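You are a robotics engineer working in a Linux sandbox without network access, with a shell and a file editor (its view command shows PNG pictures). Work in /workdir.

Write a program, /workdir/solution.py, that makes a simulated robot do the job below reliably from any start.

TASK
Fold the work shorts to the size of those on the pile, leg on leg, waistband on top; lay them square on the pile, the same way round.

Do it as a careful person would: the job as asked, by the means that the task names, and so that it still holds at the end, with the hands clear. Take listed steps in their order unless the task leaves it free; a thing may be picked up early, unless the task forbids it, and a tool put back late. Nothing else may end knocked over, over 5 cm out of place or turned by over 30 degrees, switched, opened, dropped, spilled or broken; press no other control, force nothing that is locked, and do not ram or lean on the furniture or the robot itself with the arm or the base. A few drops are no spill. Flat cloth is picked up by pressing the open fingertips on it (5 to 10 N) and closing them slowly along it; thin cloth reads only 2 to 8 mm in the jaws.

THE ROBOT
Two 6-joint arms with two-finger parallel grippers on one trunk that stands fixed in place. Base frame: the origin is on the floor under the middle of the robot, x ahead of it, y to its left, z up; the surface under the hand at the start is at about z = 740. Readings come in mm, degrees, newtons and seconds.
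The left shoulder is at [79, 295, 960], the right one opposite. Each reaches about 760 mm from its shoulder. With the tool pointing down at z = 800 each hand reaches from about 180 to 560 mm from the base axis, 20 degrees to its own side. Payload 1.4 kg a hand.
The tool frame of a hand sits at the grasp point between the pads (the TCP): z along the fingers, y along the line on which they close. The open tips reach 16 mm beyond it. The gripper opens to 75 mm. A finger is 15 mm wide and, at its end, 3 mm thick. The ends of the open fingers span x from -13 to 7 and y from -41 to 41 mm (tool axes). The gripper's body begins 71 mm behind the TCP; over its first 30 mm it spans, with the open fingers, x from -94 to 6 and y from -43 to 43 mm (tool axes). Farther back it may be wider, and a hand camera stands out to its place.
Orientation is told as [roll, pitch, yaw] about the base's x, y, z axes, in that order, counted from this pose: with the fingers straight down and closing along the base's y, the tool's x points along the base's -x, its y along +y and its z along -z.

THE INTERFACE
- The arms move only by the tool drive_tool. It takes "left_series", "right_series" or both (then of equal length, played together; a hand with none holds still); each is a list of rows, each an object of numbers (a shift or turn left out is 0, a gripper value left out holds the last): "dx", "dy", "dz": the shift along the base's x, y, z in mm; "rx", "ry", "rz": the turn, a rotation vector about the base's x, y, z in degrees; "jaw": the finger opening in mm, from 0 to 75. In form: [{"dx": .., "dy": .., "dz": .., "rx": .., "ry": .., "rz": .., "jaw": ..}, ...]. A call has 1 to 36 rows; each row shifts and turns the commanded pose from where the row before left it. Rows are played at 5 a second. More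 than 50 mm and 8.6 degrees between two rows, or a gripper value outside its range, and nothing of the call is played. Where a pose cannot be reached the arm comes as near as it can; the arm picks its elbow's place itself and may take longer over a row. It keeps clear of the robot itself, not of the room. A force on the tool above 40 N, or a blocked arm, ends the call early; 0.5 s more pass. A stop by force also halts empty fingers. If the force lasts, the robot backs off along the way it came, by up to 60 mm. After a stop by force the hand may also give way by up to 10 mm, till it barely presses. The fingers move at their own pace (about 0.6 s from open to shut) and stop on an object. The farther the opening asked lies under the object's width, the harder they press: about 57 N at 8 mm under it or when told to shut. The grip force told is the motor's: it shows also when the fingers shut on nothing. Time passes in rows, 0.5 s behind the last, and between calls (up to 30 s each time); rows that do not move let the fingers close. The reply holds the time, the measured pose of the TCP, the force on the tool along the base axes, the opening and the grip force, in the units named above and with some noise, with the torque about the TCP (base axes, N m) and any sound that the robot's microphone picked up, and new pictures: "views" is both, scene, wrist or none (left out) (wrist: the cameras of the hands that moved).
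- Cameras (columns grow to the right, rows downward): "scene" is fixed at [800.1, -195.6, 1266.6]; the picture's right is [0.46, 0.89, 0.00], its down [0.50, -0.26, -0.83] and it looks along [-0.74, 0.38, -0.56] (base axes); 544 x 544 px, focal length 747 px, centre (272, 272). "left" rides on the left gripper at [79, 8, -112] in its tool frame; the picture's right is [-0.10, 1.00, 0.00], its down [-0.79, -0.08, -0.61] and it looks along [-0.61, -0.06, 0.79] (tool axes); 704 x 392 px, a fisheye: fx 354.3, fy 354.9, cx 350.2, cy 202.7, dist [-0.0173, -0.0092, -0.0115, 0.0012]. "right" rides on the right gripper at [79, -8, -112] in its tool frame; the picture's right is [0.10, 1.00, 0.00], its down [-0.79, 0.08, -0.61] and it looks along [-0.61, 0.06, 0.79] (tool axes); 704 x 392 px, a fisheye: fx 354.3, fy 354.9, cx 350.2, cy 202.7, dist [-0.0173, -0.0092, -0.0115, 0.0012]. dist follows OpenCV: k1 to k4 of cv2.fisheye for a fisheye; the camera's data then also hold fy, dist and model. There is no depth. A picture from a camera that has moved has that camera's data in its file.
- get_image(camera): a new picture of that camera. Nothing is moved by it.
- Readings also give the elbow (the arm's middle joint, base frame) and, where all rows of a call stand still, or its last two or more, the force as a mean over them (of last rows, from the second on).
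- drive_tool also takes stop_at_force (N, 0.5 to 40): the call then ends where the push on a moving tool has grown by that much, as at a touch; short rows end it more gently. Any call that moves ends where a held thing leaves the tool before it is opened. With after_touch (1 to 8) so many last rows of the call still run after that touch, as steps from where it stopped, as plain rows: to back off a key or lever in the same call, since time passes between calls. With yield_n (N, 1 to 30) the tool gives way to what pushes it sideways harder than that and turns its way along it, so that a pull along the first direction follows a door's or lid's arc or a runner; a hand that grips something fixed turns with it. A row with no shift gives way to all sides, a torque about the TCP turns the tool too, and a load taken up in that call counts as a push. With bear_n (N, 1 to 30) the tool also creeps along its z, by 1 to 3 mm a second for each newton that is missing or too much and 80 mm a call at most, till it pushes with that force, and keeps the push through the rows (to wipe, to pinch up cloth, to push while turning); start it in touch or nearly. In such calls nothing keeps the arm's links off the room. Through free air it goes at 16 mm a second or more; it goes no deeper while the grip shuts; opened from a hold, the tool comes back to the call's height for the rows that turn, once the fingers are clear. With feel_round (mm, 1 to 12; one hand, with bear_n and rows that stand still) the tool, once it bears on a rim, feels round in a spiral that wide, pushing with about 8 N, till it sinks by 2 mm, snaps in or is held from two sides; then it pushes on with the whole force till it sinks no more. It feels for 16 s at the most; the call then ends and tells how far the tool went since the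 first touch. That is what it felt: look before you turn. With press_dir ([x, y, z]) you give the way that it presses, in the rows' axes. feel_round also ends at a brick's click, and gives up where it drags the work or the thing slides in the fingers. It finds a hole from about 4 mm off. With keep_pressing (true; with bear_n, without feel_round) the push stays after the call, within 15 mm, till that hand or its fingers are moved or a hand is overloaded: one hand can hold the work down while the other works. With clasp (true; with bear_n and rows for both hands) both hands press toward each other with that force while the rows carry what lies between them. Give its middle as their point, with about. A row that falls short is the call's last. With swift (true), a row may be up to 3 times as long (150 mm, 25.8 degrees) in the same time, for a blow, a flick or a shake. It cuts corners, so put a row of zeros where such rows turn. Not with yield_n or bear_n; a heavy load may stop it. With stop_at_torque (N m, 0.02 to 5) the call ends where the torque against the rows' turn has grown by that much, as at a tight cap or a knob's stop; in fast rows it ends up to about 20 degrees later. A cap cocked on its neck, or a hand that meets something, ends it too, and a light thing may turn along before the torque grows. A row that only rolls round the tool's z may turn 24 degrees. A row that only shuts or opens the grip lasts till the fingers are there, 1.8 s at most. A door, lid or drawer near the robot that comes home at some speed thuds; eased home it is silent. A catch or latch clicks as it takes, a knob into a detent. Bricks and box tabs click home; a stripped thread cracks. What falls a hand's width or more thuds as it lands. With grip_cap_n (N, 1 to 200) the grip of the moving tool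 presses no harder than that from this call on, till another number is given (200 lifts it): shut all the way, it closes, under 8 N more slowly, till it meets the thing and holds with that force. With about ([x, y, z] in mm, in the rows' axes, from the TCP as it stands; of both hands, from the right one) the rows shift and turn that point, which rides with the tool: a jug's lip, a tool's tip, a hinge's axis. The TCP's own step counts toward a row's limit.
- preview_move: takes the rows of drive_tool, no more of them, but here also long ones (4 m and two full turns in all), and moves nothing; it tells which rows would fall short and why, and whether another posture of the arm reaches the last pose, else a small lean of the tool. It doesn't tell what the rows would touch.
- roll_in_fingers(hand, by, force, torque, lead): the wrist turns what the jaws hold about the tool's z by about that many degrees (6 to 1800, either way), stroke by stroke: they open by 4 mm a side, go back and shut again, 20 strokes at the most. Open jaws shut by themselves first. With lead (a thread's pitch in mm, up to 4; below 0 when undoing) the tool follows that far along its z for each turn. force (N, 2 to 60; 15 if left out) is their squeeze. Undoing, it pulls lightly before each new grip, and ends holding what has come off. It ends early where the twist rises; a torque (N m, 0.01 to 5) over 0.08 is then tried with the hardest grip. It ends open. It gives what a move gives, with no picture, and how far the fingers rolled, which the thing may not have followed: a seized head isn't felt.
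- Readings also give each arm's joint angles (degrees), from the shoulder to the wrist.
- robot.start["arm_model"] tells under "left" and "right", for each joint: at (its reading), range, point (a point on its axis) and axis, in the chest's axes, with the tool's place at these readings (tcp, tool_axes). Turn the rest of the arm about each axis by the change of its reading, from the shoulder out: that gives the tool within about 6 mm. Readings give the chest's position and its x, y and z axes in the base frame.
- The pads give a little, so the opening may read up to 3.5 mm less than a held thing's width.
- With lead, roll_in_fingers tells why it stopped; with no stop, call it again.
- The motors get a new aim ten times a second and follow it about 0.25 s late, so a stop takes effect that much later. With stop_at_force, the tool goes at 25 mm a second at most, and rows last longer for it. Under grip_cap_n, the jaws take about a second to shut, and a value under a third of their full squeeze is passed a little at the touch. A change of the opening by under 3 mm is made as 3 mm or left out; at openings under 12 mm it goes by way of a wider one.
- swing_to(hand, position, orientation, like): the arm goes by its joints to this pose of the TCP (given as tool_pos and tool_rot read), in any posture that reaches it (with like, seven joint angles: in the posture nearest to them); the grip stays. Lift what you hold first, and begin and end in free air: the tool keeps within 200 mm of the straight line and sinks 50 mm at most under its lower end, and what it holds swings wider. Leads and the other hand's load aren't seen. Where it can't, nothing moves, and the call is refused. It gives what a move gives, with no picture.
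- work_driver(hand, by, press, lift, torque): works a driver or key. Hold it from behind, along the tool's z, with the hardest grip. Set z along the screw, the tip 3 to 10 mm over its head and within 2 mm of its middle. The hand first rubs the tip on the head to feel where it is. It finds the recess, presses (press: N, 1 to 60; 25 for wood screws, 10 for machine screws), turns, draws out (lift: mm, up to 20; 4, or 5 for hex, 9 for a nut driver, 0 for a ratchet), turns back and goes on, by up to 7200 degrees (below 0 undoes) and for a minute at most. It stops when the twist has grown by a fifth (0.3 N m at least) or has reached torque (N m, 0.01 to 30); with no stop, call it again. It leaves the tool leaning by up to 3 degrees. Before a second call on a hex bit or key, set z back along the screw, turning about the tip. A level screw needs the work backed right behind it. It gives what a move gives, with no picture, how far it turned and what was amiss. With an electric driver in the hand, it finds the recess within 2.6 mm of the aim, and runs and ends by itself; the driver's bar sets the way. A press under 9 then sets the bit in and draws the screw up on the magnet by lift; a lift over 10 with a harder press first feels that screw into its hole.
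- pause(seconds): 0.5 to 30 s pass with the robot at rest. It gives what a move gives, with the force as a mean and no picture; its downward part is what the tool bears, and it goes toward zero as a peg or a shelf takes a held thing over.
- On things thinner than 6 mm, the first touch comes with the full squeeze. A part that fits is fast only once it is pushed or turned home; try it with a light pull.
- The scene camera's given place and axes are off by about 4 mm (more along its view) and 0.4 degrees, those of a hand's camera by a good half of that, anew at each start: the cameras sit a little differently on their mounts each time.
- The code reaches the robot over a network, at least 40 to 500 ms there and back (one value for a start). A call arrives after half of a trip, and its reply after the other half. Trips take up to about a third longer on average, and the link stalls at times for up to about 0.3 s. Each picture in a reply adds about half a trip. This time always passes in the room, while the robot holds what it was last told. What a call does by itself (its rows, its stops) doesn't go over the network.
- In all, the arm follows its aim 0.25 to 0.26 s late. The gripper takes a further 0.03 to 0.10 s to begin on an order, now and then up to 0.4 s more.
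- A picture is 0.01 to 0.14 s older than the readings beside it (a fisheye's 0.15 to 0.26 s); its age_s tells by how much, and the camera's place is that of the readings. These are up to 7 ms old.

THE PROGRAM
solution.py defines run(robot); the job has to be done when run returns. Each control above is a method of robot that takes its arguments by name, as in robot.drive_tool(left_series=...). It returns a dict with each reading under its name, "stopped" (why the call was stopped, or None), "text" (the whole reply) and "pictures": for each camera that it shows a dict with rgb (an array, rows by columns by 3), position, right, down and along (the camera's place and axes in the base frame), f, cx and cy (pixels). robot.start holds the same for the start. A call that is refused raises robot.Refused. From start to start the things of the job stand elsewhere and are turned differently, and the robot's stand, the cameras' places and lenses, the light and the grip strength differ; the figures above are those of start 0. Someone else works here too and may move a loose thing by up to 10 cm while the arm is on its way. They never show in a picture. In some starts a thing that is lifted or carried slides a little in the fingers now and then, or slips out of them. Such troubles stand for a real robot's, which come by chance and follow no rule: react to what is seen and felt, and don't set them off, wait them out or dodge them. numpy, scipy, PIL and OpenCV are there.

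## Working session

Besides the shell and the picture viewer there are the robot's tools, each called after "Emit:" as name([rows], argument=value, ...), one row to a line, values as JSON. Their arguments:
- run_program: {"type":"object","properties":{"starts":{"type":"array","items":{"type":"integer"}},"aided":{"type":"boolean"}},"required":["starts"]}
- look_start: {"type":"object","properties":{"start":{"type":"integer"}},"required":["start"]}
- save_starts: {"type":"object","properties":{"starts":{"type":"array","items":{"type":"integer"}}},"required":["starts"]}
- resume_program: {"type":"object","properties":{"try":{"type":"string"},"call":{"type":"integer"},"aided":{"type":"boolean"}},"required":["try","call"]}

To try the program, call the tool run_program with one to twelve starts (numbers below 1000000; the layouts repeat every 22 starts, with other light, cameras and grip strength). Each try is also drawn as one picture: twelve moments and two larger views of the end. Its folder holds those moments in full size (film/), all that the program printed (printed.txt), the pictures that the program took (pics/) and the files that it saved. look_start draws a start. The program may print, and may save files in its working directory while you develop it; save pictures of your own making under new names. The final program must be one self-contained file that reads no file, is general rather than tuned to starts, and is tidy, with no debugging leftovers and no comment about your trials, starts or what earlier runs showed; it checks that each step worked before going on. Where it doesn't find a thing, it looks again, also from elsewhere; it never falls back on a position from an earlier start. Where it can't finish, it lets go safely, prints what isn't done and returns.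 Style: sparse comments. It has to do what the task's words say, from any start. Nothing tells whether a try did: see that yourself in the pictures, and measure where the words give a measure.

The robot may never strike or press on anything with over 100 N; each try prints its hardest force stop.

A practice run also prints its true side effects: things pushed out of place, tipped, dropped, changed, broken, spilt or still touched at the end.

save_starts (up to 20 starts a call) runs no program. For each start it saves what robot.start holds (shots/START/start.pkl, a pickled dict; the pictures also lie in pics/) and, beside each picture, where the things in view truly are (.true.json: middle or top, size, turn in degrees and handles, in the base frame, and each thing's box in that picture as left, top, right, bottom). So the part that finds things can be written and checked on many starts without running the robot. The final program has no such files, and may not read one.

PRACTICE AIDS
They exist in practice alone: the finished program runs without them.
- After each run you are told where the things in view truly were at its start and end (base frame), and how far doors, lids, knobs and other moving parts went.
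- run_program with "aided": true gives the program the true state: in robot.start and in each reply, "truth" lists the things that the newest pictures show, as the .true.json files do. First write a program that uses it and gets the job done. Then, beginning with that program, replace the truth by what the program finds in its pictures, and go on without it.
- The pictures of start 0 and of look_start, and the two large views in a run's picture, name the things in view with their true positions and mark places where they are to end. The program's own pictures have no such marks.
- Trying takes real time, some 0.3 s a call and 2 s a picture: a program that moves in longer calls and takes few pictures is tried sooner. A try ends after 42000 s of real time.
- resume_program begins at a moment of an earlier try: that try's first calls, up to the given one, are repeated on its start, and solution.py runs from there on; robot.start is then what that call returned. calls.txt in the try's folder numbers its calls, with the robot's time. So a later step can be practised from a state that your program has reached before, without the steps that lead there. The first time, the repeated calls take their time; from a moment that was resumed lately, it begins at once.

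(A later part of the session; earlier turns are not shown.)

View /workdir/tmp/a.png

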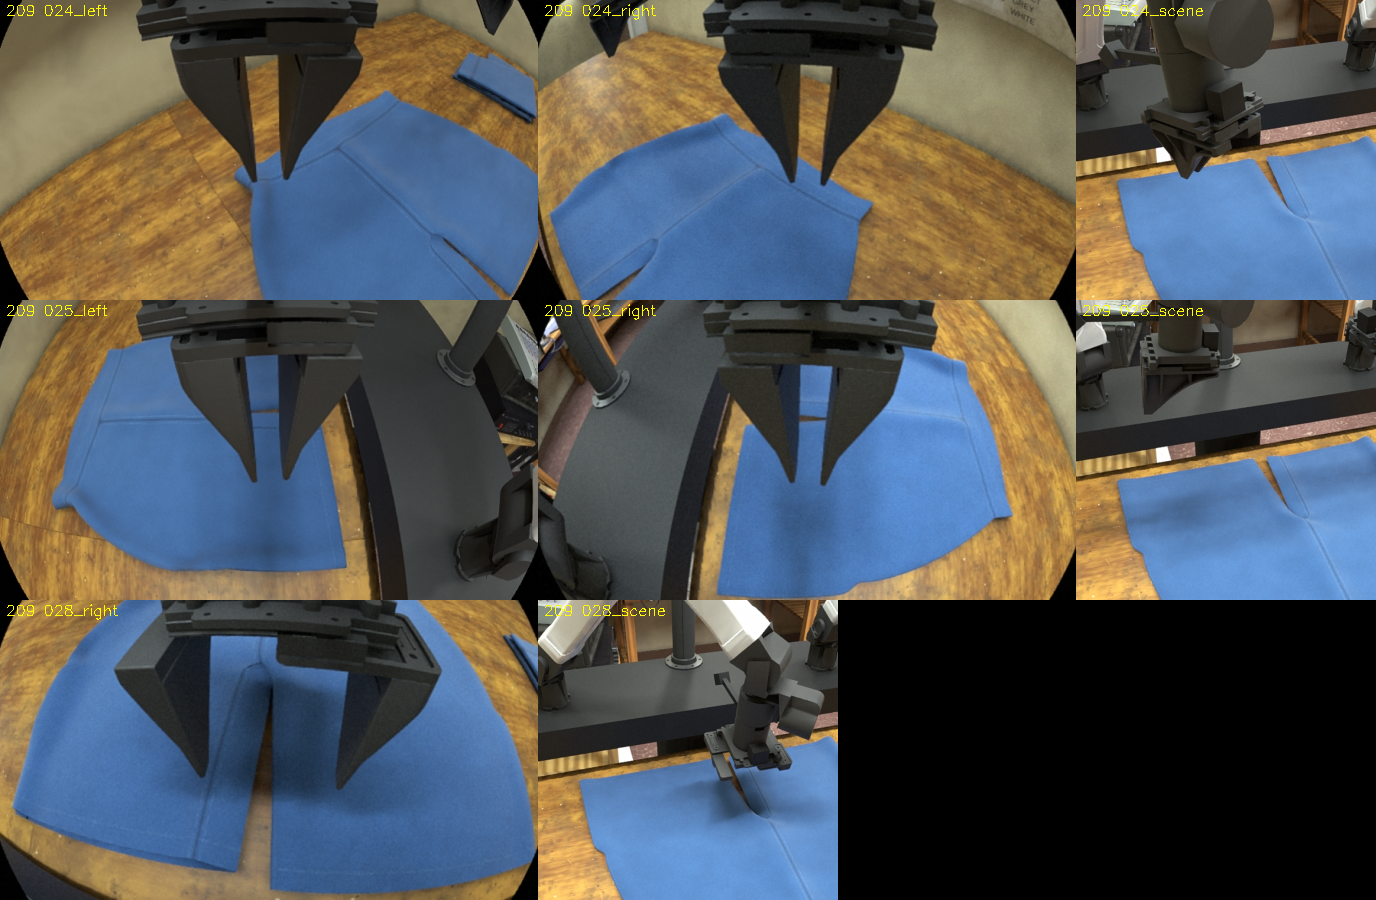

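```bash
cd /workdir && ls && wc -l src/*.py exp.py && cat mk.sh && cat src/a_*.py src/b_*.py
```

```text
devlib.py
dry.py
ends.py
ends2.py
exp.py
exp_013.py
exp_019.py
exp_C.py
geo.py
kin.py
mk.sh
mont.py
off.py
pics
rep.sh
runs
sheet.py
shots
solution.py
src
src_v1
src_v2
src_v3
src_v4
src_v5
src_v6
start0
t1.py
t10.py
t11.py
t12.py
t13.py
t14.py
t15.py
t16.py
t17.py
t18.py
t19.py
t2.py
t20.py
t21.py
t22.py
t23.py
t24.py
t25.py
t26.py
t27.py
t28.py
t29.py
t3.py
t30.py
t31.py
t32.py
t33.py
t34.py
t35.py
t36.py
t37.py
t38.py
t39.py
t4.py
t40.py
t41.py
t42.py
t43.py
t44.py
t45.py
t46.py
t47.py
t48.py
t49.py
t5.py
t50.py
t51.py
t6.py
t7.py
t8.py
t9.py
tmp
   67 src/a_head.py
  312 src/b_arm.py
  201 src/c_vision.py
  151 src/d_shape.py
   67 src/dev.py
  420 src/e_job.py
   40 exp.py
 1258 total
cat src/[a-e]_*.py src/dev.py exp.py > solution.py; date
"""Folds the work shorts leg on leg, then across, and lays them on the pile."""
from contextlib import suppress
from itertools import islice

import cv2
import numpy as np
from scipy import ndimage
from scipy.optimize import least_squares, minimize
from scipy.spatial import cKDTree
from scipy.spatial.transform import Rotation

HANDS = ("left", "right")
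TABLE = 740.0
TIP = 16.0
OPEN = 75.0
DOWN = np.diag([-1.0, 1.0, -1.0])
UP = np.array([0.0, 0.0, 1.0])


class Trouble(Exception):
    """The job cannot go on."""


class Again(Trouble):
    """A step came to nothing and left the hands empty; it may be begun anew."""


def turn(vector):
    return cv2.Rodrigues(np.radians(np.asarray(vector, float)))[0]


def turn_vector(matrix):
    return np.degrees(Rotation.from_matrix(matrix).as_rotvec())


def aim(yaw=0.0, lean=0.0, roll=0.0):
    """Tool axes: fingers leaning out toward yaw; the tips stay level unless rolled."""
    angles = np.stack(np.broadcast_arrays(yaw, roll, np.negative(lean)), axis=-1)
    return Rotation.from_euler("ZXY", angles, degrees=True).as_matrix() @ DOWN


def angles_of(axes):
    yaw, roll, back = Rotation.from_matrix(axes @ DOWN).as_euler("ZXY", True)
    return np.array([yaw, -back, roll])


def spin(angle):
    return turn([0, 0, angle])[:2, :2]


def heading(vector):
    return np.degrees(np.arctan2(vector[1], vector[0]))


def wrap(angle):
    return (angle + 180) % 360 - 180


def from_beam(points):
    """Distance from the beam that carries the arms."""
    return np.linalg.norm(np.maximum(np.abs(points - [0, 0, 829]) - [160, 440, 39], 0), axis=-1)


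def raised(poses, rise):
    return {hand: (place + rise * UP, axes) for hand, (place, axes) in poses.items()}


class Arm:
    """Kinematics of one arm; places are those of the point between the fingertips."""

    JOINTS = [0, 1, 3, 4, 5, 6]
    SQUARE = np.array([0.0, 0.0, 90.0, 90.0, 90.0, 0.0])
    MIDDLE = np.array([0.0, 20.0, 95.0, 65.0, 90.0, 0.0])
    STIFFNESS = np.radians([80.0, 80.0, 80.0, 10.0, 10.0, 10.0])

    def __init__(self, hand, start):
        model = start["arm_model"][hand]
        origin, axes = np.array(start["chest position"]), np.array(start["chest axes"])
        self.hand = hand
        self.limits = np.array(model["range"])[self.JOINTS].T + [[2], [-2]]
        self.zero = np.array(model["at"])[self.JOINTS]
        self.points = origin + np.array(model["point"])[self.JOINTS] @ axes
        self.axes = np.array(model["axis"])[self.JOINTS] @ axes
        self.axes /= np.linalg.norm(self.axes, axis=1, keepdims=True)
        self.tool = Rotation.from_matrix((np.array(model["tool_axes"]) @ axes).T).as_matrix()
        self.tip = origin + np.array(model["tcp"]) @ axes + TIP * self.tool[:, 2]
        self.tip, self.tool, self.points, self.axes = self.links(self.SQUARE)
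        self.zero = self.SQUARE
        self.base = self.points[0, :2]
        self.middle_jacobian = self.chain(self.MIDDLE)[2][:3]
        self.set_offsets(np.zeros(6))
        self.wall, self.shut = -np.inf, False
        self.read(start)
        self.reset()

    def set_offsets(self, offsets):
        """Errors of the joint readings; the tool's place reads true in the middle of the arm's range."""
        (p0, r0, _), (p1, r1, _) = self.chain(self.MIDDLE), self.chain(self.MIDDLE + offsets)
        self.offsets, self.shift = offsets, p0 - p1 - TIP * (r0 - r1)[:, 2]

    def read(self, reply):
        self.q = np.array(reply[self.hand + "_joint angles"])[self.JOINTS]
        axes = Rotation.from_euler("xyz", reply[self.hand + "_tool_rot"], degrees=True).as_matrix() @ DOWN
        self.reading = reply[self.hand + "_tool_pos"] + TIP * axes[:, 2], axes
        self.width = reply[self.hand + "_width"]

    def holds(self, least=1.0):
        return self.shut and self.width > least

    def reset(self):
        self.goal, self.command, self.lead = self.q.copy(), self.q.copy(), np.zeros(6)
        self.push = np.zeros(3)

    def links(self, q):
        rot, shift, points, axes = np.eye(3), np.zeros(3), [], []
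        for point, axis, angle in zip(self.points, self.axes, q - self.zero):
            points.append(rot @ point + shift)
            axes.append(rot @ axis)
            step = turn(axis * angle)
            shift = shift + rot @ (point - step @ point)
            rot = rot @ step
        return rot @ self.tip + shift, rot @ self.tool, np.array(points), np.array(axes)

    def chain(self, q):
        tip, tool, points, axes = self.links(q)
        return tip, tool, np.vstack([np.cross(axes, tip - points).T, axes.T])

    def true_chain(self, q):
        """The true pose at these readings, and how it changes with the offsets."""
        tip, tool, jacobian = self.chain(q + self.offsets)
        jacobian[:3] -= self.middle_jacobian
        return tip + self.shift, tool, jacobian

    def pose(self):
        return self.true_chain(self.q)[:2]

    def aimed(self):
        return self.true_chain(self.goal)[:2]

    def solve(self, place, axes):
        """Joint readings for each of these tool axes at a place, and the room left to their limits."""
        shoulder, elbow, wrist = self.points[1:4]
        cross = np.r_[self.points[5, :2], self.points[4, 2]]
        turned = np.reshape(axes, (-1, 3, 3)) @ self.tool.T
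        x, y, z = (place - self.shift + turned @ (cross - self.tip) - np.r_[self.base, shoulder[2]]).T
        sweep = np.arctan2(y, x)
        local = Rotation.from_rotvec(np.outer(-sweep, UP)) * Rotation.from_matrix(turned)
        pitch, side, twist = local.as_euler("YXZ").T
        drop = (wrist - cross)[2] * np.exp(1j * pitch)
        span = z + 1j * (np.hypot(x, y) + self.base[0] - shoulder[0]) + drop
        upper, fore = [v[2] + 1j * v[0] for v in (elbow - shoulder, wrist - elbow)]
        a, b, c = abs(upper), abs(fore), np.abs(span)
        lift = np.angle(span / upper) - np.arccos(np.clip((a * a + c * c - b * b) / (2 * a * c), -1, 1))
        bend = np.angle(span / fore) + np.arccos(np.clip((b * b + c * c - a * a) / (2 * b * c), -1, 1))
        senses = self.axes.sum(axis=1).round()
        turns = np.c_[sweep, lift, bend - lift, pitch - bend, side, twist] - senses * np.radians(self.offsets)
        q = self.SQUARE + senses * np.degrees(turns)
        span = upper * np.exp(1j * turns[:, 1]) + fore * np.exp(1j * (turns[:, 1] + turns[:, 2]))
        out = (span.imag + shoulder[0] - self.base[0]) * np.exp(1j * turns[:, 0])
        to_beam = from_beam(np.c_[out.real, out.imag, span.real] + np.r_[self.base, shoulder[2]])
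        to_wall = self.base[1] + y + np.minimum(drop.imag * np.sin(sweep), 0) - self.wall
        room = np.c_[q - self.limits[0], self.limits[1] - q, (a + b - 1 - c) / 2, c - 60,
                     (to_beam - 56) / 2, (to_wall - 100) / 3]
        return q, room.min(axis=1)

    @staticmethod
    def hand_balls(place, axes, width):
        half = width / 2
        balls = np.array([[84, 0, -144, 26], [-42, 0, -178, 42], [-42, 0, -130, 40]] + [
            [x, side * y, z, r] for side in (1, -1)
            for x, y, z, r in ([-5, 30 + 0.45 * half, -85, 20], [-78, 35 + 0.7 * half, -90, 14], [-4, half, -12, 18])])
        return place + balls[:, :3] @ np.swapaxes(axes, -1, -2), balls[:, 3], balls[:, 2] < -50

    def clearance(self, place, axes, width, table=TABLE):
        """Room between the hand and the robot's beam, the arm's foot or the table."""
        centres, radii, high = self.hand_balls(place, axes, width)
        foot = np.linalg.norm(centres[..., :2] - self.base, axis=-1) - np.where(centres[..., 2] > 850, 85, 0)
        below = np.where(high, centres[..., 2] - table + 8, np.inf)
        return np.min(np.min([from_beam(centres), foot, below], axis=0) - radii, axis=-1)

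    def balls(self, q, width):
        tip, tool, points, _ = self.links(q)
        centres, radii, _ = self.hand_balls(tip, tool, width)
        bones = np.linspace(points[1:4], points[2:5], 8).reshape(-1, 3)
        return np.vstack([centres, bones]), np.r_[radii, np.full(len(bones), 38)]

    def poses_like(self, place, yaw, lean, roll=0.0, width=0.0, costs=(1.0, 1.0, 1.0), rise=0.0):
        """Reachable tool axes at this place with their joint readings, nearest to the given angles first."""
        steps = np.arange(-60, 61, 4.0), np.arange(-39, 82, 3.0) - 3 * round(lean / 3), np.arange(-48, 49, 6.0)
        more = np.stack(np.meshgrid(*[s if c else [0.0] for s, c in zip(steps, costs)]), axis=-1).reshape(-1, 3)
        axes = aim(*(more[np.argsort(np.linalg.norm(more * costs, axis=1))] + [yaw, lean, roll]).T)
        good = True
        for spot in (place + rise * UP, place)[not rise:]:
            joints, room = self.solve(spot, axes)
            good &= (room > 5) & (self.clearance(spot, axes, width) > 8)
        for tool, q in zip(axes[good], joints[good]):
            # The robot keeps clear of itself by its command, which lies lower while the hand presses.
            tip, told = self.links(q)[:2]
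            if self.clearance(tip - 20 * UP, told, width, table=0) > 0:
                yield tool, q

    def pose_like(self, place, *angles, **options):
        place = np.asarray(place, float)
        for axes, _ in self.poses_like(place, *angles, **options):
            return place, axes
        raise Trouble(f"the {self.hand} hand cannot reach {np.round(place)}")

    def joints_for(self, place, axes):
        q, room = self.solve(np.asarray(place, float), axes)
        if room[0] < 0:
            raise Trouble(f"the {self.hand} hand cannot reach {np.round(place)}")
        return q[0]

    def lag(self, q):
        """How far friction keeps each joint behind its command; it grows with the weight carried."""
        tip, _, points, _ = self.links(q)
        arm, hand = np.linalg.norm(np.diff([points[1, :2], points[3, :2], tip[:2]], axis=0), axis=1)
        return np.array([0.35, arm / 380, 0.85, 0.55 + hand / 300, 0.65, 0.65])

    def row_to(self, q, push):
        """The row that takes the joints to q, led through their friction and pushing with a force."""
        if np.any(q != self.goal):
            lag = self.lag(q)
            self.lead = np.clip(self.lead + 4 * (q - self.goal), -lag, lag)
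        command = q + self.lead + self.chain(q)[2][:3].T @ push / 1000 / self.STIFFNESS
        (p0, r0, _), (p1, r1, _) = self.chain(self.command), self.chain(command)
        self.goal, self.command, self.push = q, command, push
        return np.r_[p1 - TIP * r1[:, 2] - p0 + TIP * r0[:, 2], turn_vector(r1 @ r0.T)]


class Body:
    def __init__(self, robot):
        self.robot = robot
        self.arms = {hand: Arm(hand, robot.start) for hand in HANDS}
        self.reply = robot.start

    def gap(self, joints, width=0.0):
        """Room between the two arms at these joint readings."""
        (a, size_a), (b, size_b) = [self.arms[hand].balls(joints[hand], width) for hand in HANDS]
        return np.min(np.linalg.norm(a[:, None] - b, axis=2) - size_a[:, None] - size_b)

    def pair_like(self, left, right, **options):
        """Poses near two wishes (place and angles); the left hand turns as far as the room between the arms needs."""
        pose = self.arms["right"].pose_like(*right, **options)
        beside = self.arms["right"].joints_for(*pose)
        for axes, q in islice(self.arms["left"].poses_like(*left, **options), 600):
            if self.gap({"left": q, "right": beside}) > 54:
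                return {"left": (left[0], axes), "right": pose}
        return {"left": self.arms["left"].pose_like(*left, **options), "right": pose}

    def read(self, reply):
        self.reply = reply
        for arm in self.arms.values():
            arm.read(reply)

    def drive(self, series, **options):
        self.read(self.robot.drive_tool(**{hand + "_series": rows for hand, rows in series.items()}, **options))
        if not self.reply["stopped"] and "out of reach" not in self.reply["text"]:
            return True
        for hand in HANDS if self.reply["stopped"] else series:
            self.arms[hand].reset()
            if not self.reply["stopped"]:
                self.stay(hand)
        return False

    def stay(self, hand):
        """Makes the measured pose the commanded one, as a stop does."""
        with suppress(self.robot.Refused):
            self.robot.swing_to(hand=hand, position=self.reply[hand + "_tool_pos"], orientation=self.reply[hand + "_tool_rot"],
                                like=self.reply[hand + "_joint angles"])

    def send(self, paths, push, jaw=None, views="none", rest=0):
        """Drives joint paths of equal length; tells whether they ran to their end."""
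        steps = {}
        for hand, path in paths.items():
            arm = self.arms[hand]
            forces = np.linspace(arm.push, push[hand], len(path) + 1)[1:]
            steps[hand] = np.array([arm.row_to(q, force) for q, force in zip(path, forces)])
        sizes = [np.maximum(np.linalg.norm(s[:, :3], axis=1) / 49, np.linalg.norm(s[:, 3:], axis=1) / 8.5)
                 for s in steps.values()]
        parts = np.maximum(np.ceil(np.max(sizes, axis=0)), 1).astype(int)
        series = {}
        for hand, rows in steps.items():
            rows = np.vstack([np.repeat(rows / parts[:, None], parts, axis=0), np.zeros((rest, 6))])
            series[hand] = [dict(zip(("dx", "dy", "dz", "rx", "ry", "rz"), row)) for row in rows.tolist()]
            if jaw is not None:
                series[hand][0]["jaw"] = float(jaw)
        total = parts.sum() + rest
        return all(self.drive({hand: rows[i:i + 36] for hand, rows in series.items()},
                              views=views if i + 36 >= total else "none") for i in range(0, total, 36))

    def play(self, paths, push=None, **options):
        """Plays joint paths to their end while the hands' push goes over to the given force."""
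        if any(self.arms[hand].true_chain(q)[0][2] < TABLE - 12 for hand, path in paths.items() for q in path):
            raise Trouble("a planned move would run into the table")
        push = {hand: self.arms[hand].push if push is None else push for hand in paths}
        for _ in range(3):
            if self.send(paths, push, **options):
                return
            if self.reply["stopped"] and "left the tool" not in self.reply["stopped"]:
                raise Trouble(self.reply["stopped"])
            away = sum(np.abs(np.array(path) - self.arms[hand].q).sum(axis=1) for hand, path in paths.items())
            paths = {hand: path[min(away.argmin() + 1, len(path) - 1):] for hand, path in paths.items()
                     if not self.near_enough(hand, path[-1])}
            if not paths:
                return
        raise Trouble("the arms fall short of a planned move")

    def near_enough(self, hand, goal):
        """Whether an arm that can go no farther has all but arrived."""
        arm = self.arms[hand]
        stuck = f"{hand} hand out of reach" in self.reply["text"]
        return stuck and np.linalg.norm(arm.pose()[0] - arm.true_chain(goal)[0]) < 25

    def move(self, *stages, step=25.0, **options):
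        """Straight moves of the fingertips through stages, each a dict of hand: (place, axes)."""
        paths = {hand: [arm.goal] for hand, arm in self.arms.items() if any(hand in stage for stage in stages)}
        for stage in stages:
            legs, count = {}, 1
            for hand, path in paths.items():
                arm = self.arms[hand]
                end = arm.joints_for(*stage[hand]) if hand in stage else path[-1]
                (p0, r0, _), (p1, r1, _) = arm.true_chain(path[-1]), arm.true_chain(end)
                legs[hand] = np.r_[path[-1], p0], np.r_[end, p1]
                count = max(count, int(max(np.linalg.norm(p1 - p0) / step, np.linalg.norm(turn_vector(r1 @ r0.T)) / 6.5)) + 1)
            for hand, leg in legs.items():
                for state in np.linspace(*leg, count + 1)[1:]:
                    q, room = self.arms[hand].solve(state[6:], self.arms[hand].true_chain(state[:6])[1])
                    paths[hand].append(q[0] if room[0] >= 0 else state[:6])
        self.play({hand: path[1:] for hand, path in paths.items()}, **options)

    def swing(self, goals, **options):
        """A move by the joints, for free air."""
        ends = {hand: self.arms[hand].joints_for(*pose) for hand, pose in goals.items()}
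        count = 1
        for hand, end in ends.items():
            arm = self.arms[hand]
            poses = [arm.chain(q) for q in np.linspace(arm.goal, end, 5)]
            for a, b in zip(poses, poses[1:]):
                size = max(np.linalg.norm(b[0] - a[0]) / 42, np.linalg.norm(turn_vector(b[1] @ a[1].T)) / 7.5)
                count = max(count, int(4 * size) + 1)
        self.play({h: np.linspace(self.arms[h].goal, end, count + 1)[1:] for h, end in ends.items()}, **options)

    def settle(self, hands, within=3.0):
        """Leads joints that friction has left short of their goal the rest of the way."""
        arms = [self.arms[hand] for hand in hands]
        if all(np.linalg.norm(arm.pose()[0] - arm.aimed()[0]) < within for arm in arms):
            return
        for arm in arms:
            short = arm.goal - arm.q
            wanted = np.where(short * arm.lead > 0, arm.lead + short, 0.8 * np.sign(short) * arm.lag(arm.q))
            arm.lead = np.where(np.abs(short) > 0.2, wanted, arm.lead)
        self.play({arm.hand: [arm.goal] for arm in arms})

    def press(self, hands, force):
        self.play({hand: [self.arms[hand].goal] * 3 for hand in hands}, push=-force * UP)

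    def jaws(self, hands, widths, tries=3):
        for hand in hands:
            self.arms[hand].shut = widths[-1] == 0
        for _ in range(tries):
            if self.drive({hand: [{"jaw": float(width)} for width in widths] for hand in hands}):
                return True
            widths = widths[-1:]
        return False

    def let_go(self):
        """Sets down what the hands hold, opens them and lifts them clear."""
        holding = [arm for arm in self.arms.values() if arm.holds()]
        if holding:
            balls = [arm.hand_balls(*arm.pose(), arm.width) for arm in holding]
            drop = max(min((centres[:, 2] - radii).min() for centres, radii, _ in balls) - TABLE - 40, 0)
            self.drive({arm.hand: [{"dz": -float(drop) / 15}] * 15 for arm in holding}, stop_at_force=25)
        self.jaws(HANDS, [40])
        low = [hand for hand, arm in self.arms.items() if arm.pose()[0][2] < TABLE + 150]
        if low:
            self.drive({hand: [{"dz": 20}] * 6 for hand in low})
```

```bash
cd /workdir && cat src/c_*.py
```

```text
class Shot:
    """A picture with its camera; a hand's camera is kept relative to the tool."""

    TILE, MARGIN = 510, 50

    def __init__(self, picture, arm=None):
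        self.rgb, self.lens, self.arm = picture["rgb"], picture, arm
        self.axes = Rotation.from_matrix(np.array([picture["right"], picture["down"], picture["along"]]).T).as_matrix()
        self.place = np.array(picture["position"], float)
        if arm:
            tip, tool = arm.reading
            self.q = arm.q.copy()
            self.mount = tool.T @ (self.place - tip), tool.T @ self.axes
            self.place, self.axes = self.expected()
        red, green, blue = np.moveaxis(cv2.GaussianBlur(self.rgb.astype(np.float32), (0, 0), 0.8), -1, 0)
        hue = (blue - red) / (blue + red + 25)
        self.cloth = (hue > 0.13) & (green > red + 3)
        self.wood = (hue < -0.25) & (red > green + 8)
        self.bare = (hue < -0.1) & (red > blue + 22) & (red > green + 5) | self.wood
        self.hue = hue

    def expected(self):
        tip, tool = self.arm.true_chain(self.q)[:2]
        return tip + tool @ self.mount[0], tool @ self.mount[1]

    def bent(self, angle):
        return angle * np.polyval(np.r_[self.lens["dist"][::-1], 1], angle ** 2)

    def pixels(self, points):
        lens, local = self.lens, (points - self.place) @ self.axes
        if "dist" in lens:
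            radius = np.hypot(local[..., 0], local[..., 1]) + 1e-9
            angle = np.arctan2(radius, local[..., 2])
            scale = np.where(angle < 1.02, self.bent(angle), 9) / radius
        else:
            scale = 1 / np.maximum(local[..., 2], 1)
        return local[..., :2] * scale[..., None] * [lens["f"], lens.get("fy", lens["f"])] + [lens["cx"], lens["cy"]] - 0.5

    def from_above(self, layer, grid, height):
        maps = self.pixels(np.dstack([grid, np.full(grid.shape[:2], height)])).astype(np.float32)
        return cv2.remap(layer.astype(np.float32), np.clip(maps, -9, 2000), None, cv2.INTER_LINEAR)

    def grain(self, wood, corner, cell):
        """The marks on one tile of the table: strength, place and look of each."""
        side = np.arange(-self.MARGIN, self.TILE + self.MARGIN) * cell
        grid = np.dstack(np.meshgrid(side, side, indexing="ij")) + corner
        if self.from_above(wood, grid[::8, ::8], TABLE).sum() < 20:
            return []
        wood = cv2.erode((self.from_above(wood, grid, TABLE) > 0.99).astype(np.float32), np.ones((7, 7)))
        shade = np.log(self.from_above(self.rgb[..., :2].mean(axis=2), grid, TABLE) + 10)
        total, weight = (cv2.GaussianBlur(layer, (0, 0), 14 / cell) for layer in (shade * wood, wood))
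        grain = np.clip(128 + 500 * (shade - total / (weight + 1e-6)) * wood, 0, 255).astype(np.uint8)
        inner = cv2.erode(wood, np.ones((9, 9))) * np.pad(np.ones((self.TILE, self.TILE)), self.MARGIN)
        keys, looks = cv2.SIFT_create(1000, contrastThreshold=0.02).detectAndCompute(grain, inner.astype(np.uint8))
        return [np.r_[key.response, np.array(key.pt[::-1]) * cell + grid[0, 0], TABLE, looks[i]]
                for i, key in enumerate(keys)]

    def find_marks(self):
        """Grain marks of the table, as rays in the camera's axes."""
        rise = self.place[2] - TABLE
        cell = np.clip(1.2 * rise / self.lens["f"], 0.6, 1.3)
        wood = ndimage.binary_closing(self.wood, iterations=2)
        corners = np.arange(-1.5, 1) * self.TILE * cell
        marks = np.reshape([mark for x in corners for y in corners
                            for mark in self.grain(wood, self.place[:2] + [x, y], cell)], (-1, 132))
        marks = marks[np.abs(marks[:, 1:3] - self.place[:2]).max(axis=1) < min(2.6 * rise, 750)]
        marks = marks[np.argsort(-marks[:, 0])[:1500]]
        rays = (marks[:, 1:4] - self.place) @ self.axes
        self.rays, self.looks = rays / np.linalg.norm(rays, axis=1, keepdims=True), marks[:, 4:].astype(np.float32)


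def on_table(rays, place, axes, height=TABLE):
    rays = rays @ axes.T
    return place + rays * ((height - place[2]) / np.minimum(rays[:, 2:], -0.02))


def shared_marks(a, b):
    if min(len(a.rays), len(b.rays)) < 8:
        return None
    spots_a, spots_b = (on_table(s.rays, s.place, s.axes)[:, :2] for s in (a, b))
    unlike = (a.looks ** 2).sum(1)[:, None] + (b.looks ** 2).sum(1) - 2 * a.looks @ b.looks.T
    best = unlike.argmin(axis=1)
    two = np.partition(unlike, 1, axis=1)[:, :2]
    i = np.flatnonzero((two[:, 0] < 0.72 * two[:, 1]) & (np.linalg.norm(spots_a - spots_b[best], axis=1) < 200))
    i = i[np.unique(np.round(spots_b[best[i]]), axis=0, return_index=True)[1]]
    if len(i) < 8:
        return None
    _, agree = cv2.estimateAffine2D(spots_a[i], spots_b[best[i]], ransacReprojThreshold=6.0)
    i = i[agree.ravel() > 0]
    if len(i) < 8:
        return None
    i = i[::len(i) // 40 + 1]
    return a.rays[i], b.rays[best[i]]


def mark_terms(shot, rays):
    """Where the rays meet the table, how that changes with the camera's pose, and a pixel's size there."""
    spots = on_table(rays, shot.place, shot.axes)
    reach = spots - shot.place
    slide = np.zeros((len(rays), 2, 3))
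    slide[:, :, :2], slide[:, :, 2] = np.eye(2), -reach[:, :2] / reach[:, 2:]
    change = np.concatenate([slide, np.radians(np.cross(reach[:, None], slide))], axis=2)
    return spots[:, :2], change, (reach ** 2).sum(axis=1) / -reach[:, 2] / shot.lens["f"]


def adjust(shots, links, arms=()):
    """Fits these shots' poses and these arms' joint offsets, so that shared marks coincide."""
    column = {id(thing): slice(6 * i, 6 * i + 6) for i, thing in enumerate([*shots, *arms])}
    told = {id(shot): (shot.place, shot.axes) for shot in shots}
    leeway = np.array([0.7, 0.6, 2.0, 5.0, 2.0, 3.0])
    size = 6 * len(column)
    for scale in (60, 20, 6, 2, 1, 1):
        normal, pull = np.zeros((size, size)), np.zeros(size)

        def add(miss, *parts):
            parts = [(column[id(thing)], jac) for thing, jac in parts if id(thing) in column]
            for i, first in parts:
                pull[i] += first.T @ miss
                for j, second in parts:
                    normal[i, j] += first.T @ second

        for a, b, rays_a, rays_b in links:
            (spots_a, jac_a, pixel_a), (spots_b, jac_b, pixel_b) = mark_terms(a, rays_a), mark_terms(b, rays_b)
            weight = 1 / np.hypot(np.hypot(pixel_a, pixel_b), np.linalg.norm(spots_a - spots_b, axis=1) / scale)
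            weight = 1.5 * np.repeat(weight, 2)[:, None]
            add((spots_a - spots_b).ravel() * weight[:, 0], (a, jac_a.reshape(-1, 6) * weight), (b, -jac_b.reshape(-1, 6) * weight))
        trust = np.diag([1 / 3, 1 / 3, 1 / 3, 2.5, 2.5, 2.5])
        for shot in shots:
            place, axes = shot.expected() if shot.arm else told[id(shot)]
            parts = [(shot, trust)]
            if shot.arm:
                tip, _, jacobian = shot.arm.true_chain(shot.q)
                jacobian[:3] = np.radians(jacobian[:3] + np.cross(jacobian[3:].T, place - tip).T)
                parts.append((shot.arm, -trust @ jacobian))
            add(trust @ np.r_[shot.place - place, turn_vector(shot.axes @ axes.T)], *parts)
        for arm in arms:
            add(arm.offsets / leeway, (arm, np.diag(1 / leeway)))
        step = -np.linalg.solve(normal, pull)
        for shot in shots:
            change = step[column[id(shot)]]
            shot.place, shot.axes = shot.place + change[:3], turn(change[3:]) @ shot.axes
        for arm in arms:
            arm.set_offsets(arm.offsets + step[column[id(arm)]])


class Eyes:
    """Ties all pictures, and with them both arms, to the grain of the table."""

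    def __init__(self, body):
        self.body, self.anchors = body, []

    def shots(self, reply=None):
        shots = [Shot(picture, self.body.arms.get(name)) for name, picture in (reply or self.body.reply)["pictures"].items()]
        for shot in shots:
            shot.find_marks()
        return shots

    def calibrate(self, shots):
        pairs = [(a, b, shared_marks(a, b)) for i, a in enumerate(shots) for b in shots[:i]]
        links = [(a, b, *marks) for a, b, marks in pairs if marks]
        adjust(shots, links, self.body.arms.values())
        self.anchors = [shot for shot in shots if sum(len(link[2]) for link in links if shot in link[:2]) > 40]

    def locate(self, shot):
        pairs = [(other, shared_marks(shot, other)) for other in self.anchors]
        links = [(shot, other, *marks) for other, marks in pairs if marks]
        adjust([shot], links)
        return shot


CELL = 2.0
GRID = np.dstack(np.meshgrid(np.arange(60, 950, CELL), np.arange(-950, 700, CELL), indexing="ij"))


def cloth_map(shots, height=TABLE + 4):
    """For each cell of the table, how blue it looks, and whether it was seen at all."""
    votes, total = np.zeros(GRID.shape[:2]), np.zeros(GRID.shape[:2])
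    for shot in shots:
        clear = cv2.morphologyEx((shot.cloth | shot.bare).astype(np.uint8), cv2.MORPH_CLOSE, np.ones((7, 7)))
        clear = cv2.erode(cv2.morphologyEx(clear, cv2.MORPH_OPEN, np.ones((9, 9))), np.ones((5, 5)))
        layers = shot.from_above(np.dstack([clear * np.clip((shot.hue + 0.08) / 0.3, -1, 1), clear]), GRID, height)
        rise = shot.place[2] - height
        far = ((GRID - shot.place[:2]) ** 2).sum(axis=2) + rise ** 2
        weight = (rise ** 2 / far) ** 3 * (shot.lens["f"] / max(rise, 250)) ** 2
        votes += weight * layers[..., 0]
        total += weight * layers[..., 1]
    seen = total > 0.004
    return np.where(seen, votes / np.maximum(total, 1e-9), 0), seen


def table_end(shots):
    """The y at which the wood ends on the right; a wall may stand there."""
    grid = GRID[100:370:3, GRID[0, :, 1] < -500]
    steps = 0
    for shot in shots:
        hue, seen = np.moveaxis(shot.from_above(np.dstack([shot.hue, shot.hue < -0.03]), grid, TABLE), -1, 0)
        hue, seen = ndimage.uniform_filter1d(hue, 7), ndimage.minimum_filter1d(seen, 7) > 0.99
        steps = steps + (np.clip(hue[:, :-8] - hue[:, 8:], -0.1, 0.1) * seen[:, :-8] * seen[:, 8:]).sum(axis=0)
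    return grid[0, 4 + np.argmax(ndimage.gaussian_filter1d(steps, 3)), 1] if steps.max() > 7 else -np.inf
```

```bash
cd /workdir && cat src/d_*.py
```

```text
def border(piece, bare):
    return GRID[(piece & ndimage.binary_dilation(bare)) | (bare & ndimage.binary_dilation(piece))]


def patches(blue, seen):
    """Each piece of cloth, largest first: its cells, and the seen points of its outline."""
    mask = (blue > 0).astype(np.uint8)
    cores, count = ndimage.label(cv2.distanceTransform(mask, cv2.DIST_L2, 5) > 35 / CELL)
    if not count:
        return []
    away, nearest = ndimage.distance_transform_edt(cores == 0, return_indices=True)
    owner = cores[tuple(nearest)] * mask * (away < 70 / CELL)
    found = [(GRID[owner == label], border(owner == label, seen & (blue <= 0))) for label in range(1, count + 1)]
    return sorted(found, key=lambda piece: -len(piece[0]))


class Frame:
    """Axes on the table: u runs toward the waistband, v to its left."""

    def __init__(self, origin, yaw):
        self.origin, self.yaw = np.array(origin, float), float(yaw)

    def world(self, points):
        return self.origin + np.asarray(points, float) @ spin(self.yaw).T

    def local(self, points):
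        return (np.asarray(points, float)[..., :2] - self.origin) @ spin(self.yaw)

    def at(self, u, v, height=0.0):
        return np.r_[self.world([u, v]), TABLE + height]


class Shorts:
    """The shorts lying open; the frame starts midway between the hems."""

    def __init__(self, cells, rim):
        self.flat = False
        if len(rim) < 500:
            return
        frame, even = self.mirror_line(cells.mean(axis=0), rim)
        u, v = frame.local(cells).T
        if u[np.abs(v) < 10].sum() < 0:
            frame.yaw = wrap(frame.yaw + 180)
        u, v = frame.local(rim).T
        hems, waist = u[(u < u.min() + 25) & (np.abs(v) > 60)], u[(u > u.max() - 30) & (np.abs(v) < 120)]
        middle = u[np.abs(v) < 5]
        if even < 0.5 or not (len(hems) and len(waist) and len(middle)):
            return
        hem = np.median(hems)
        self.flat, self.frame = True, Frame(frame.world([hem, 0]), frame.yaw)
        self.rim, self.length, self.crotch = self.frame.local(rim), np.median(waist) - hem, middle.min() - hem
        rows = [(u, np.abs(self.rim[np.abs(self.rim[:, 0] - u) < 6, 1])) for u in np.arange(15, self.length - 12, 10)]
        self.sides = np.array([(u, np.median(v[v > v.max() - 25])) for u, v in rows if len(v)])

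    @staticmethod
    def mirror_line(centre, rim):
        """The line about which the rim is most alike, and the share of it that has a mirror image."""
        tree, few = cKDTree(rim), rim[::4]

        def lopsided(x):
            frame = Frame(centre + spin(x[0]) @ [0, x[1]], x[0])
            return tree.query(frame.world(frame.local(few) * [1, -1]))[0]

        yaw = min(np.arange(-90, 90, 3.0), key=lambda a: np.minimum(lopsided([a, 0]), 30).mean())
        best = minimize(lambda x: np.log1p((lopsided(x) / 3) ** 2).mean(), [yaw, 0], method="Nelder-Mead",
                        options={"initial_simplex": [[yaw, 0], [yaw + 2, 0], [yaw, 6]], "xatol": 0.05}).x
        return Frame(centre + spin(best[0]) @ [0, best[1]], best[0]), np.mean(lopsided(best) < 8)

    def half_width(self, u):
        return np.interp(u, *self.sides.T)

    def between_legs(self, u):
        """Middle and width of the gap between the legs."""
        v = self.rim[(np.abs(self.rim[:, 0] - u) < 8) & (np.abs(self.rim[:, 1]) < 100), 1]
        return (v.mean(), 2 * v.std()) if len(v) > 8 else (0.0, 0.0)


def fit_outline(outline, rim, frame):
    """The frame near the given one that lays a known outline on the seen rim, and the share that fits."""
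    tree, rim = cKDTree(outline), rim[::3]
    x = np.r_[frame.origin, frame.yaw]
    for scale in (25, 4):
        fit = least_squares(lambda x: tree.query(Frame(x[:2], x[2]).local(rim))[0], x, loss="cauchy",
                            f_scale=scale, x_scale=[1, 1, 0.2], max_nfev=40)
        x = fit.x
    return Frame(x[:2], x[2]), np.mean(fit.fun < 15)


class Pile:
    """The pile as folded shorts; the frame starts where the cross fold meets the centre seam."""

    def __init__(self, shorts, shots, centre, earlier=None):
        self.shorts, self.width, self.centre = shorts, shorts.half_width(0), centre
        self.length, self.height = (earlier.length, earlier.height) if earlier else (0.58 * shorts.length, TABLE + 20)
        self.found = False
        centres = [cells.mean(axis=0) for cells, _ in patches(*cloth_map(shots, self.height))]
        if centres:
            self.centre = min(centres, key=lambda other: np.linalg.norm(other - centre))
            sights = self.sights(shots)
            self.found = len(sights[0]) > 100 and self.fit(sights, 1 if earlier else 40) > (0.45 if earlier else 0.8)

    def fit(self, sights, size_leeway):
        """Fits place, turn, length and height to the rim; gives the share of its round that matches."""
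        def misses(x):
            self.centre, (self.length, self.height) = x[:2].copy(), x[3:]
            self.frame = Frame(Frame(x[:2], x[2]).world([-self.length / 2, self.width / 2]), wrap(x[2]))
            return np.minimum(*(self.beyond(self.rim(sights, height)) for height in (TABLE + 4, self.height)))

        def refined(x, leeway, scale):
            return least_squares(misses, x, bounds=(x - leeway, x + leeway), loss="cauchy", f_scale=scale,
                                 x_scale=[1, 1, 0.3, 1, 1], max_nfev=40)

        seeds = [np.r_[self.centre, yaw, self.length, self.height] for yaw in range(-180, 180, 45)]
        rough = min((refined(seed, [120, 120, 40, 1, 1], 12) for seed in seeds), key=lambda result: result.cost)
        close = np.abs(misses(refined(rough.x, [30, 30, 15, size_leeway, size_leeway], 3).x)) < 10
        around = heading((self.rim(sights, self.height)[close] - self.centre).T)
        self.share, self.cover = close.mean(), len(np.unique(around // 10)) / 36
        return self.cover if self.share > 0.75 else 0

    def sights(self, shots):
        """Points of the cloth's rim near the pile, each with the camera that saw it."""
        points, cameras = [], []
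        for shot in shots:
            blue, seen = cloth_map([shot], self.height)
            rim = border(blue > 0, seen & (blue <= 0))
            rim = rim[np.linalg.norm(rim - self.centre, axis=1) < 250][::3]
            points.append(np.c_[rim, np.full(len(rim), self.height)])
            cameras.append(np.tile(shot.place, (len(rim), 1)))
        return np.vstack(points), np.vstack(cameras)

    @staticmethod
    def rim(sights, height):
        points, cameras = sights
        return (cameras + (points - cameras) * (height - cameras[:, 2:]) / (points - cameras)[:, 2:])[:, :2]

    def beyond(self, points):
        """How far points lie outside the pile's outline."""
        u, v = self.frame.local(points).T
        legs = self.shorts.length - self.length
        return np.minimum(np.max([-u, u - self.length, v, -v - self.shorts.half_width(legs + u)], axis=0),
                          np.max([-u, u - legs, v, -v - self.shorts.half_width(legs - u)], axis=0))

    def overhang(self, shots):
        """How far cloth on top of the pile reaches beyond its near, far, left and right edges."""
        points = self.frame.local(self.rim(self.sights(shots), self.height + 20))
        if len(points) < 100:
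            return None
        (near, right), (far, left) = np.percentile(points, [2, 98], axis=0)
        return np.array([-near, far - self.length, left, -right - self.width])
```

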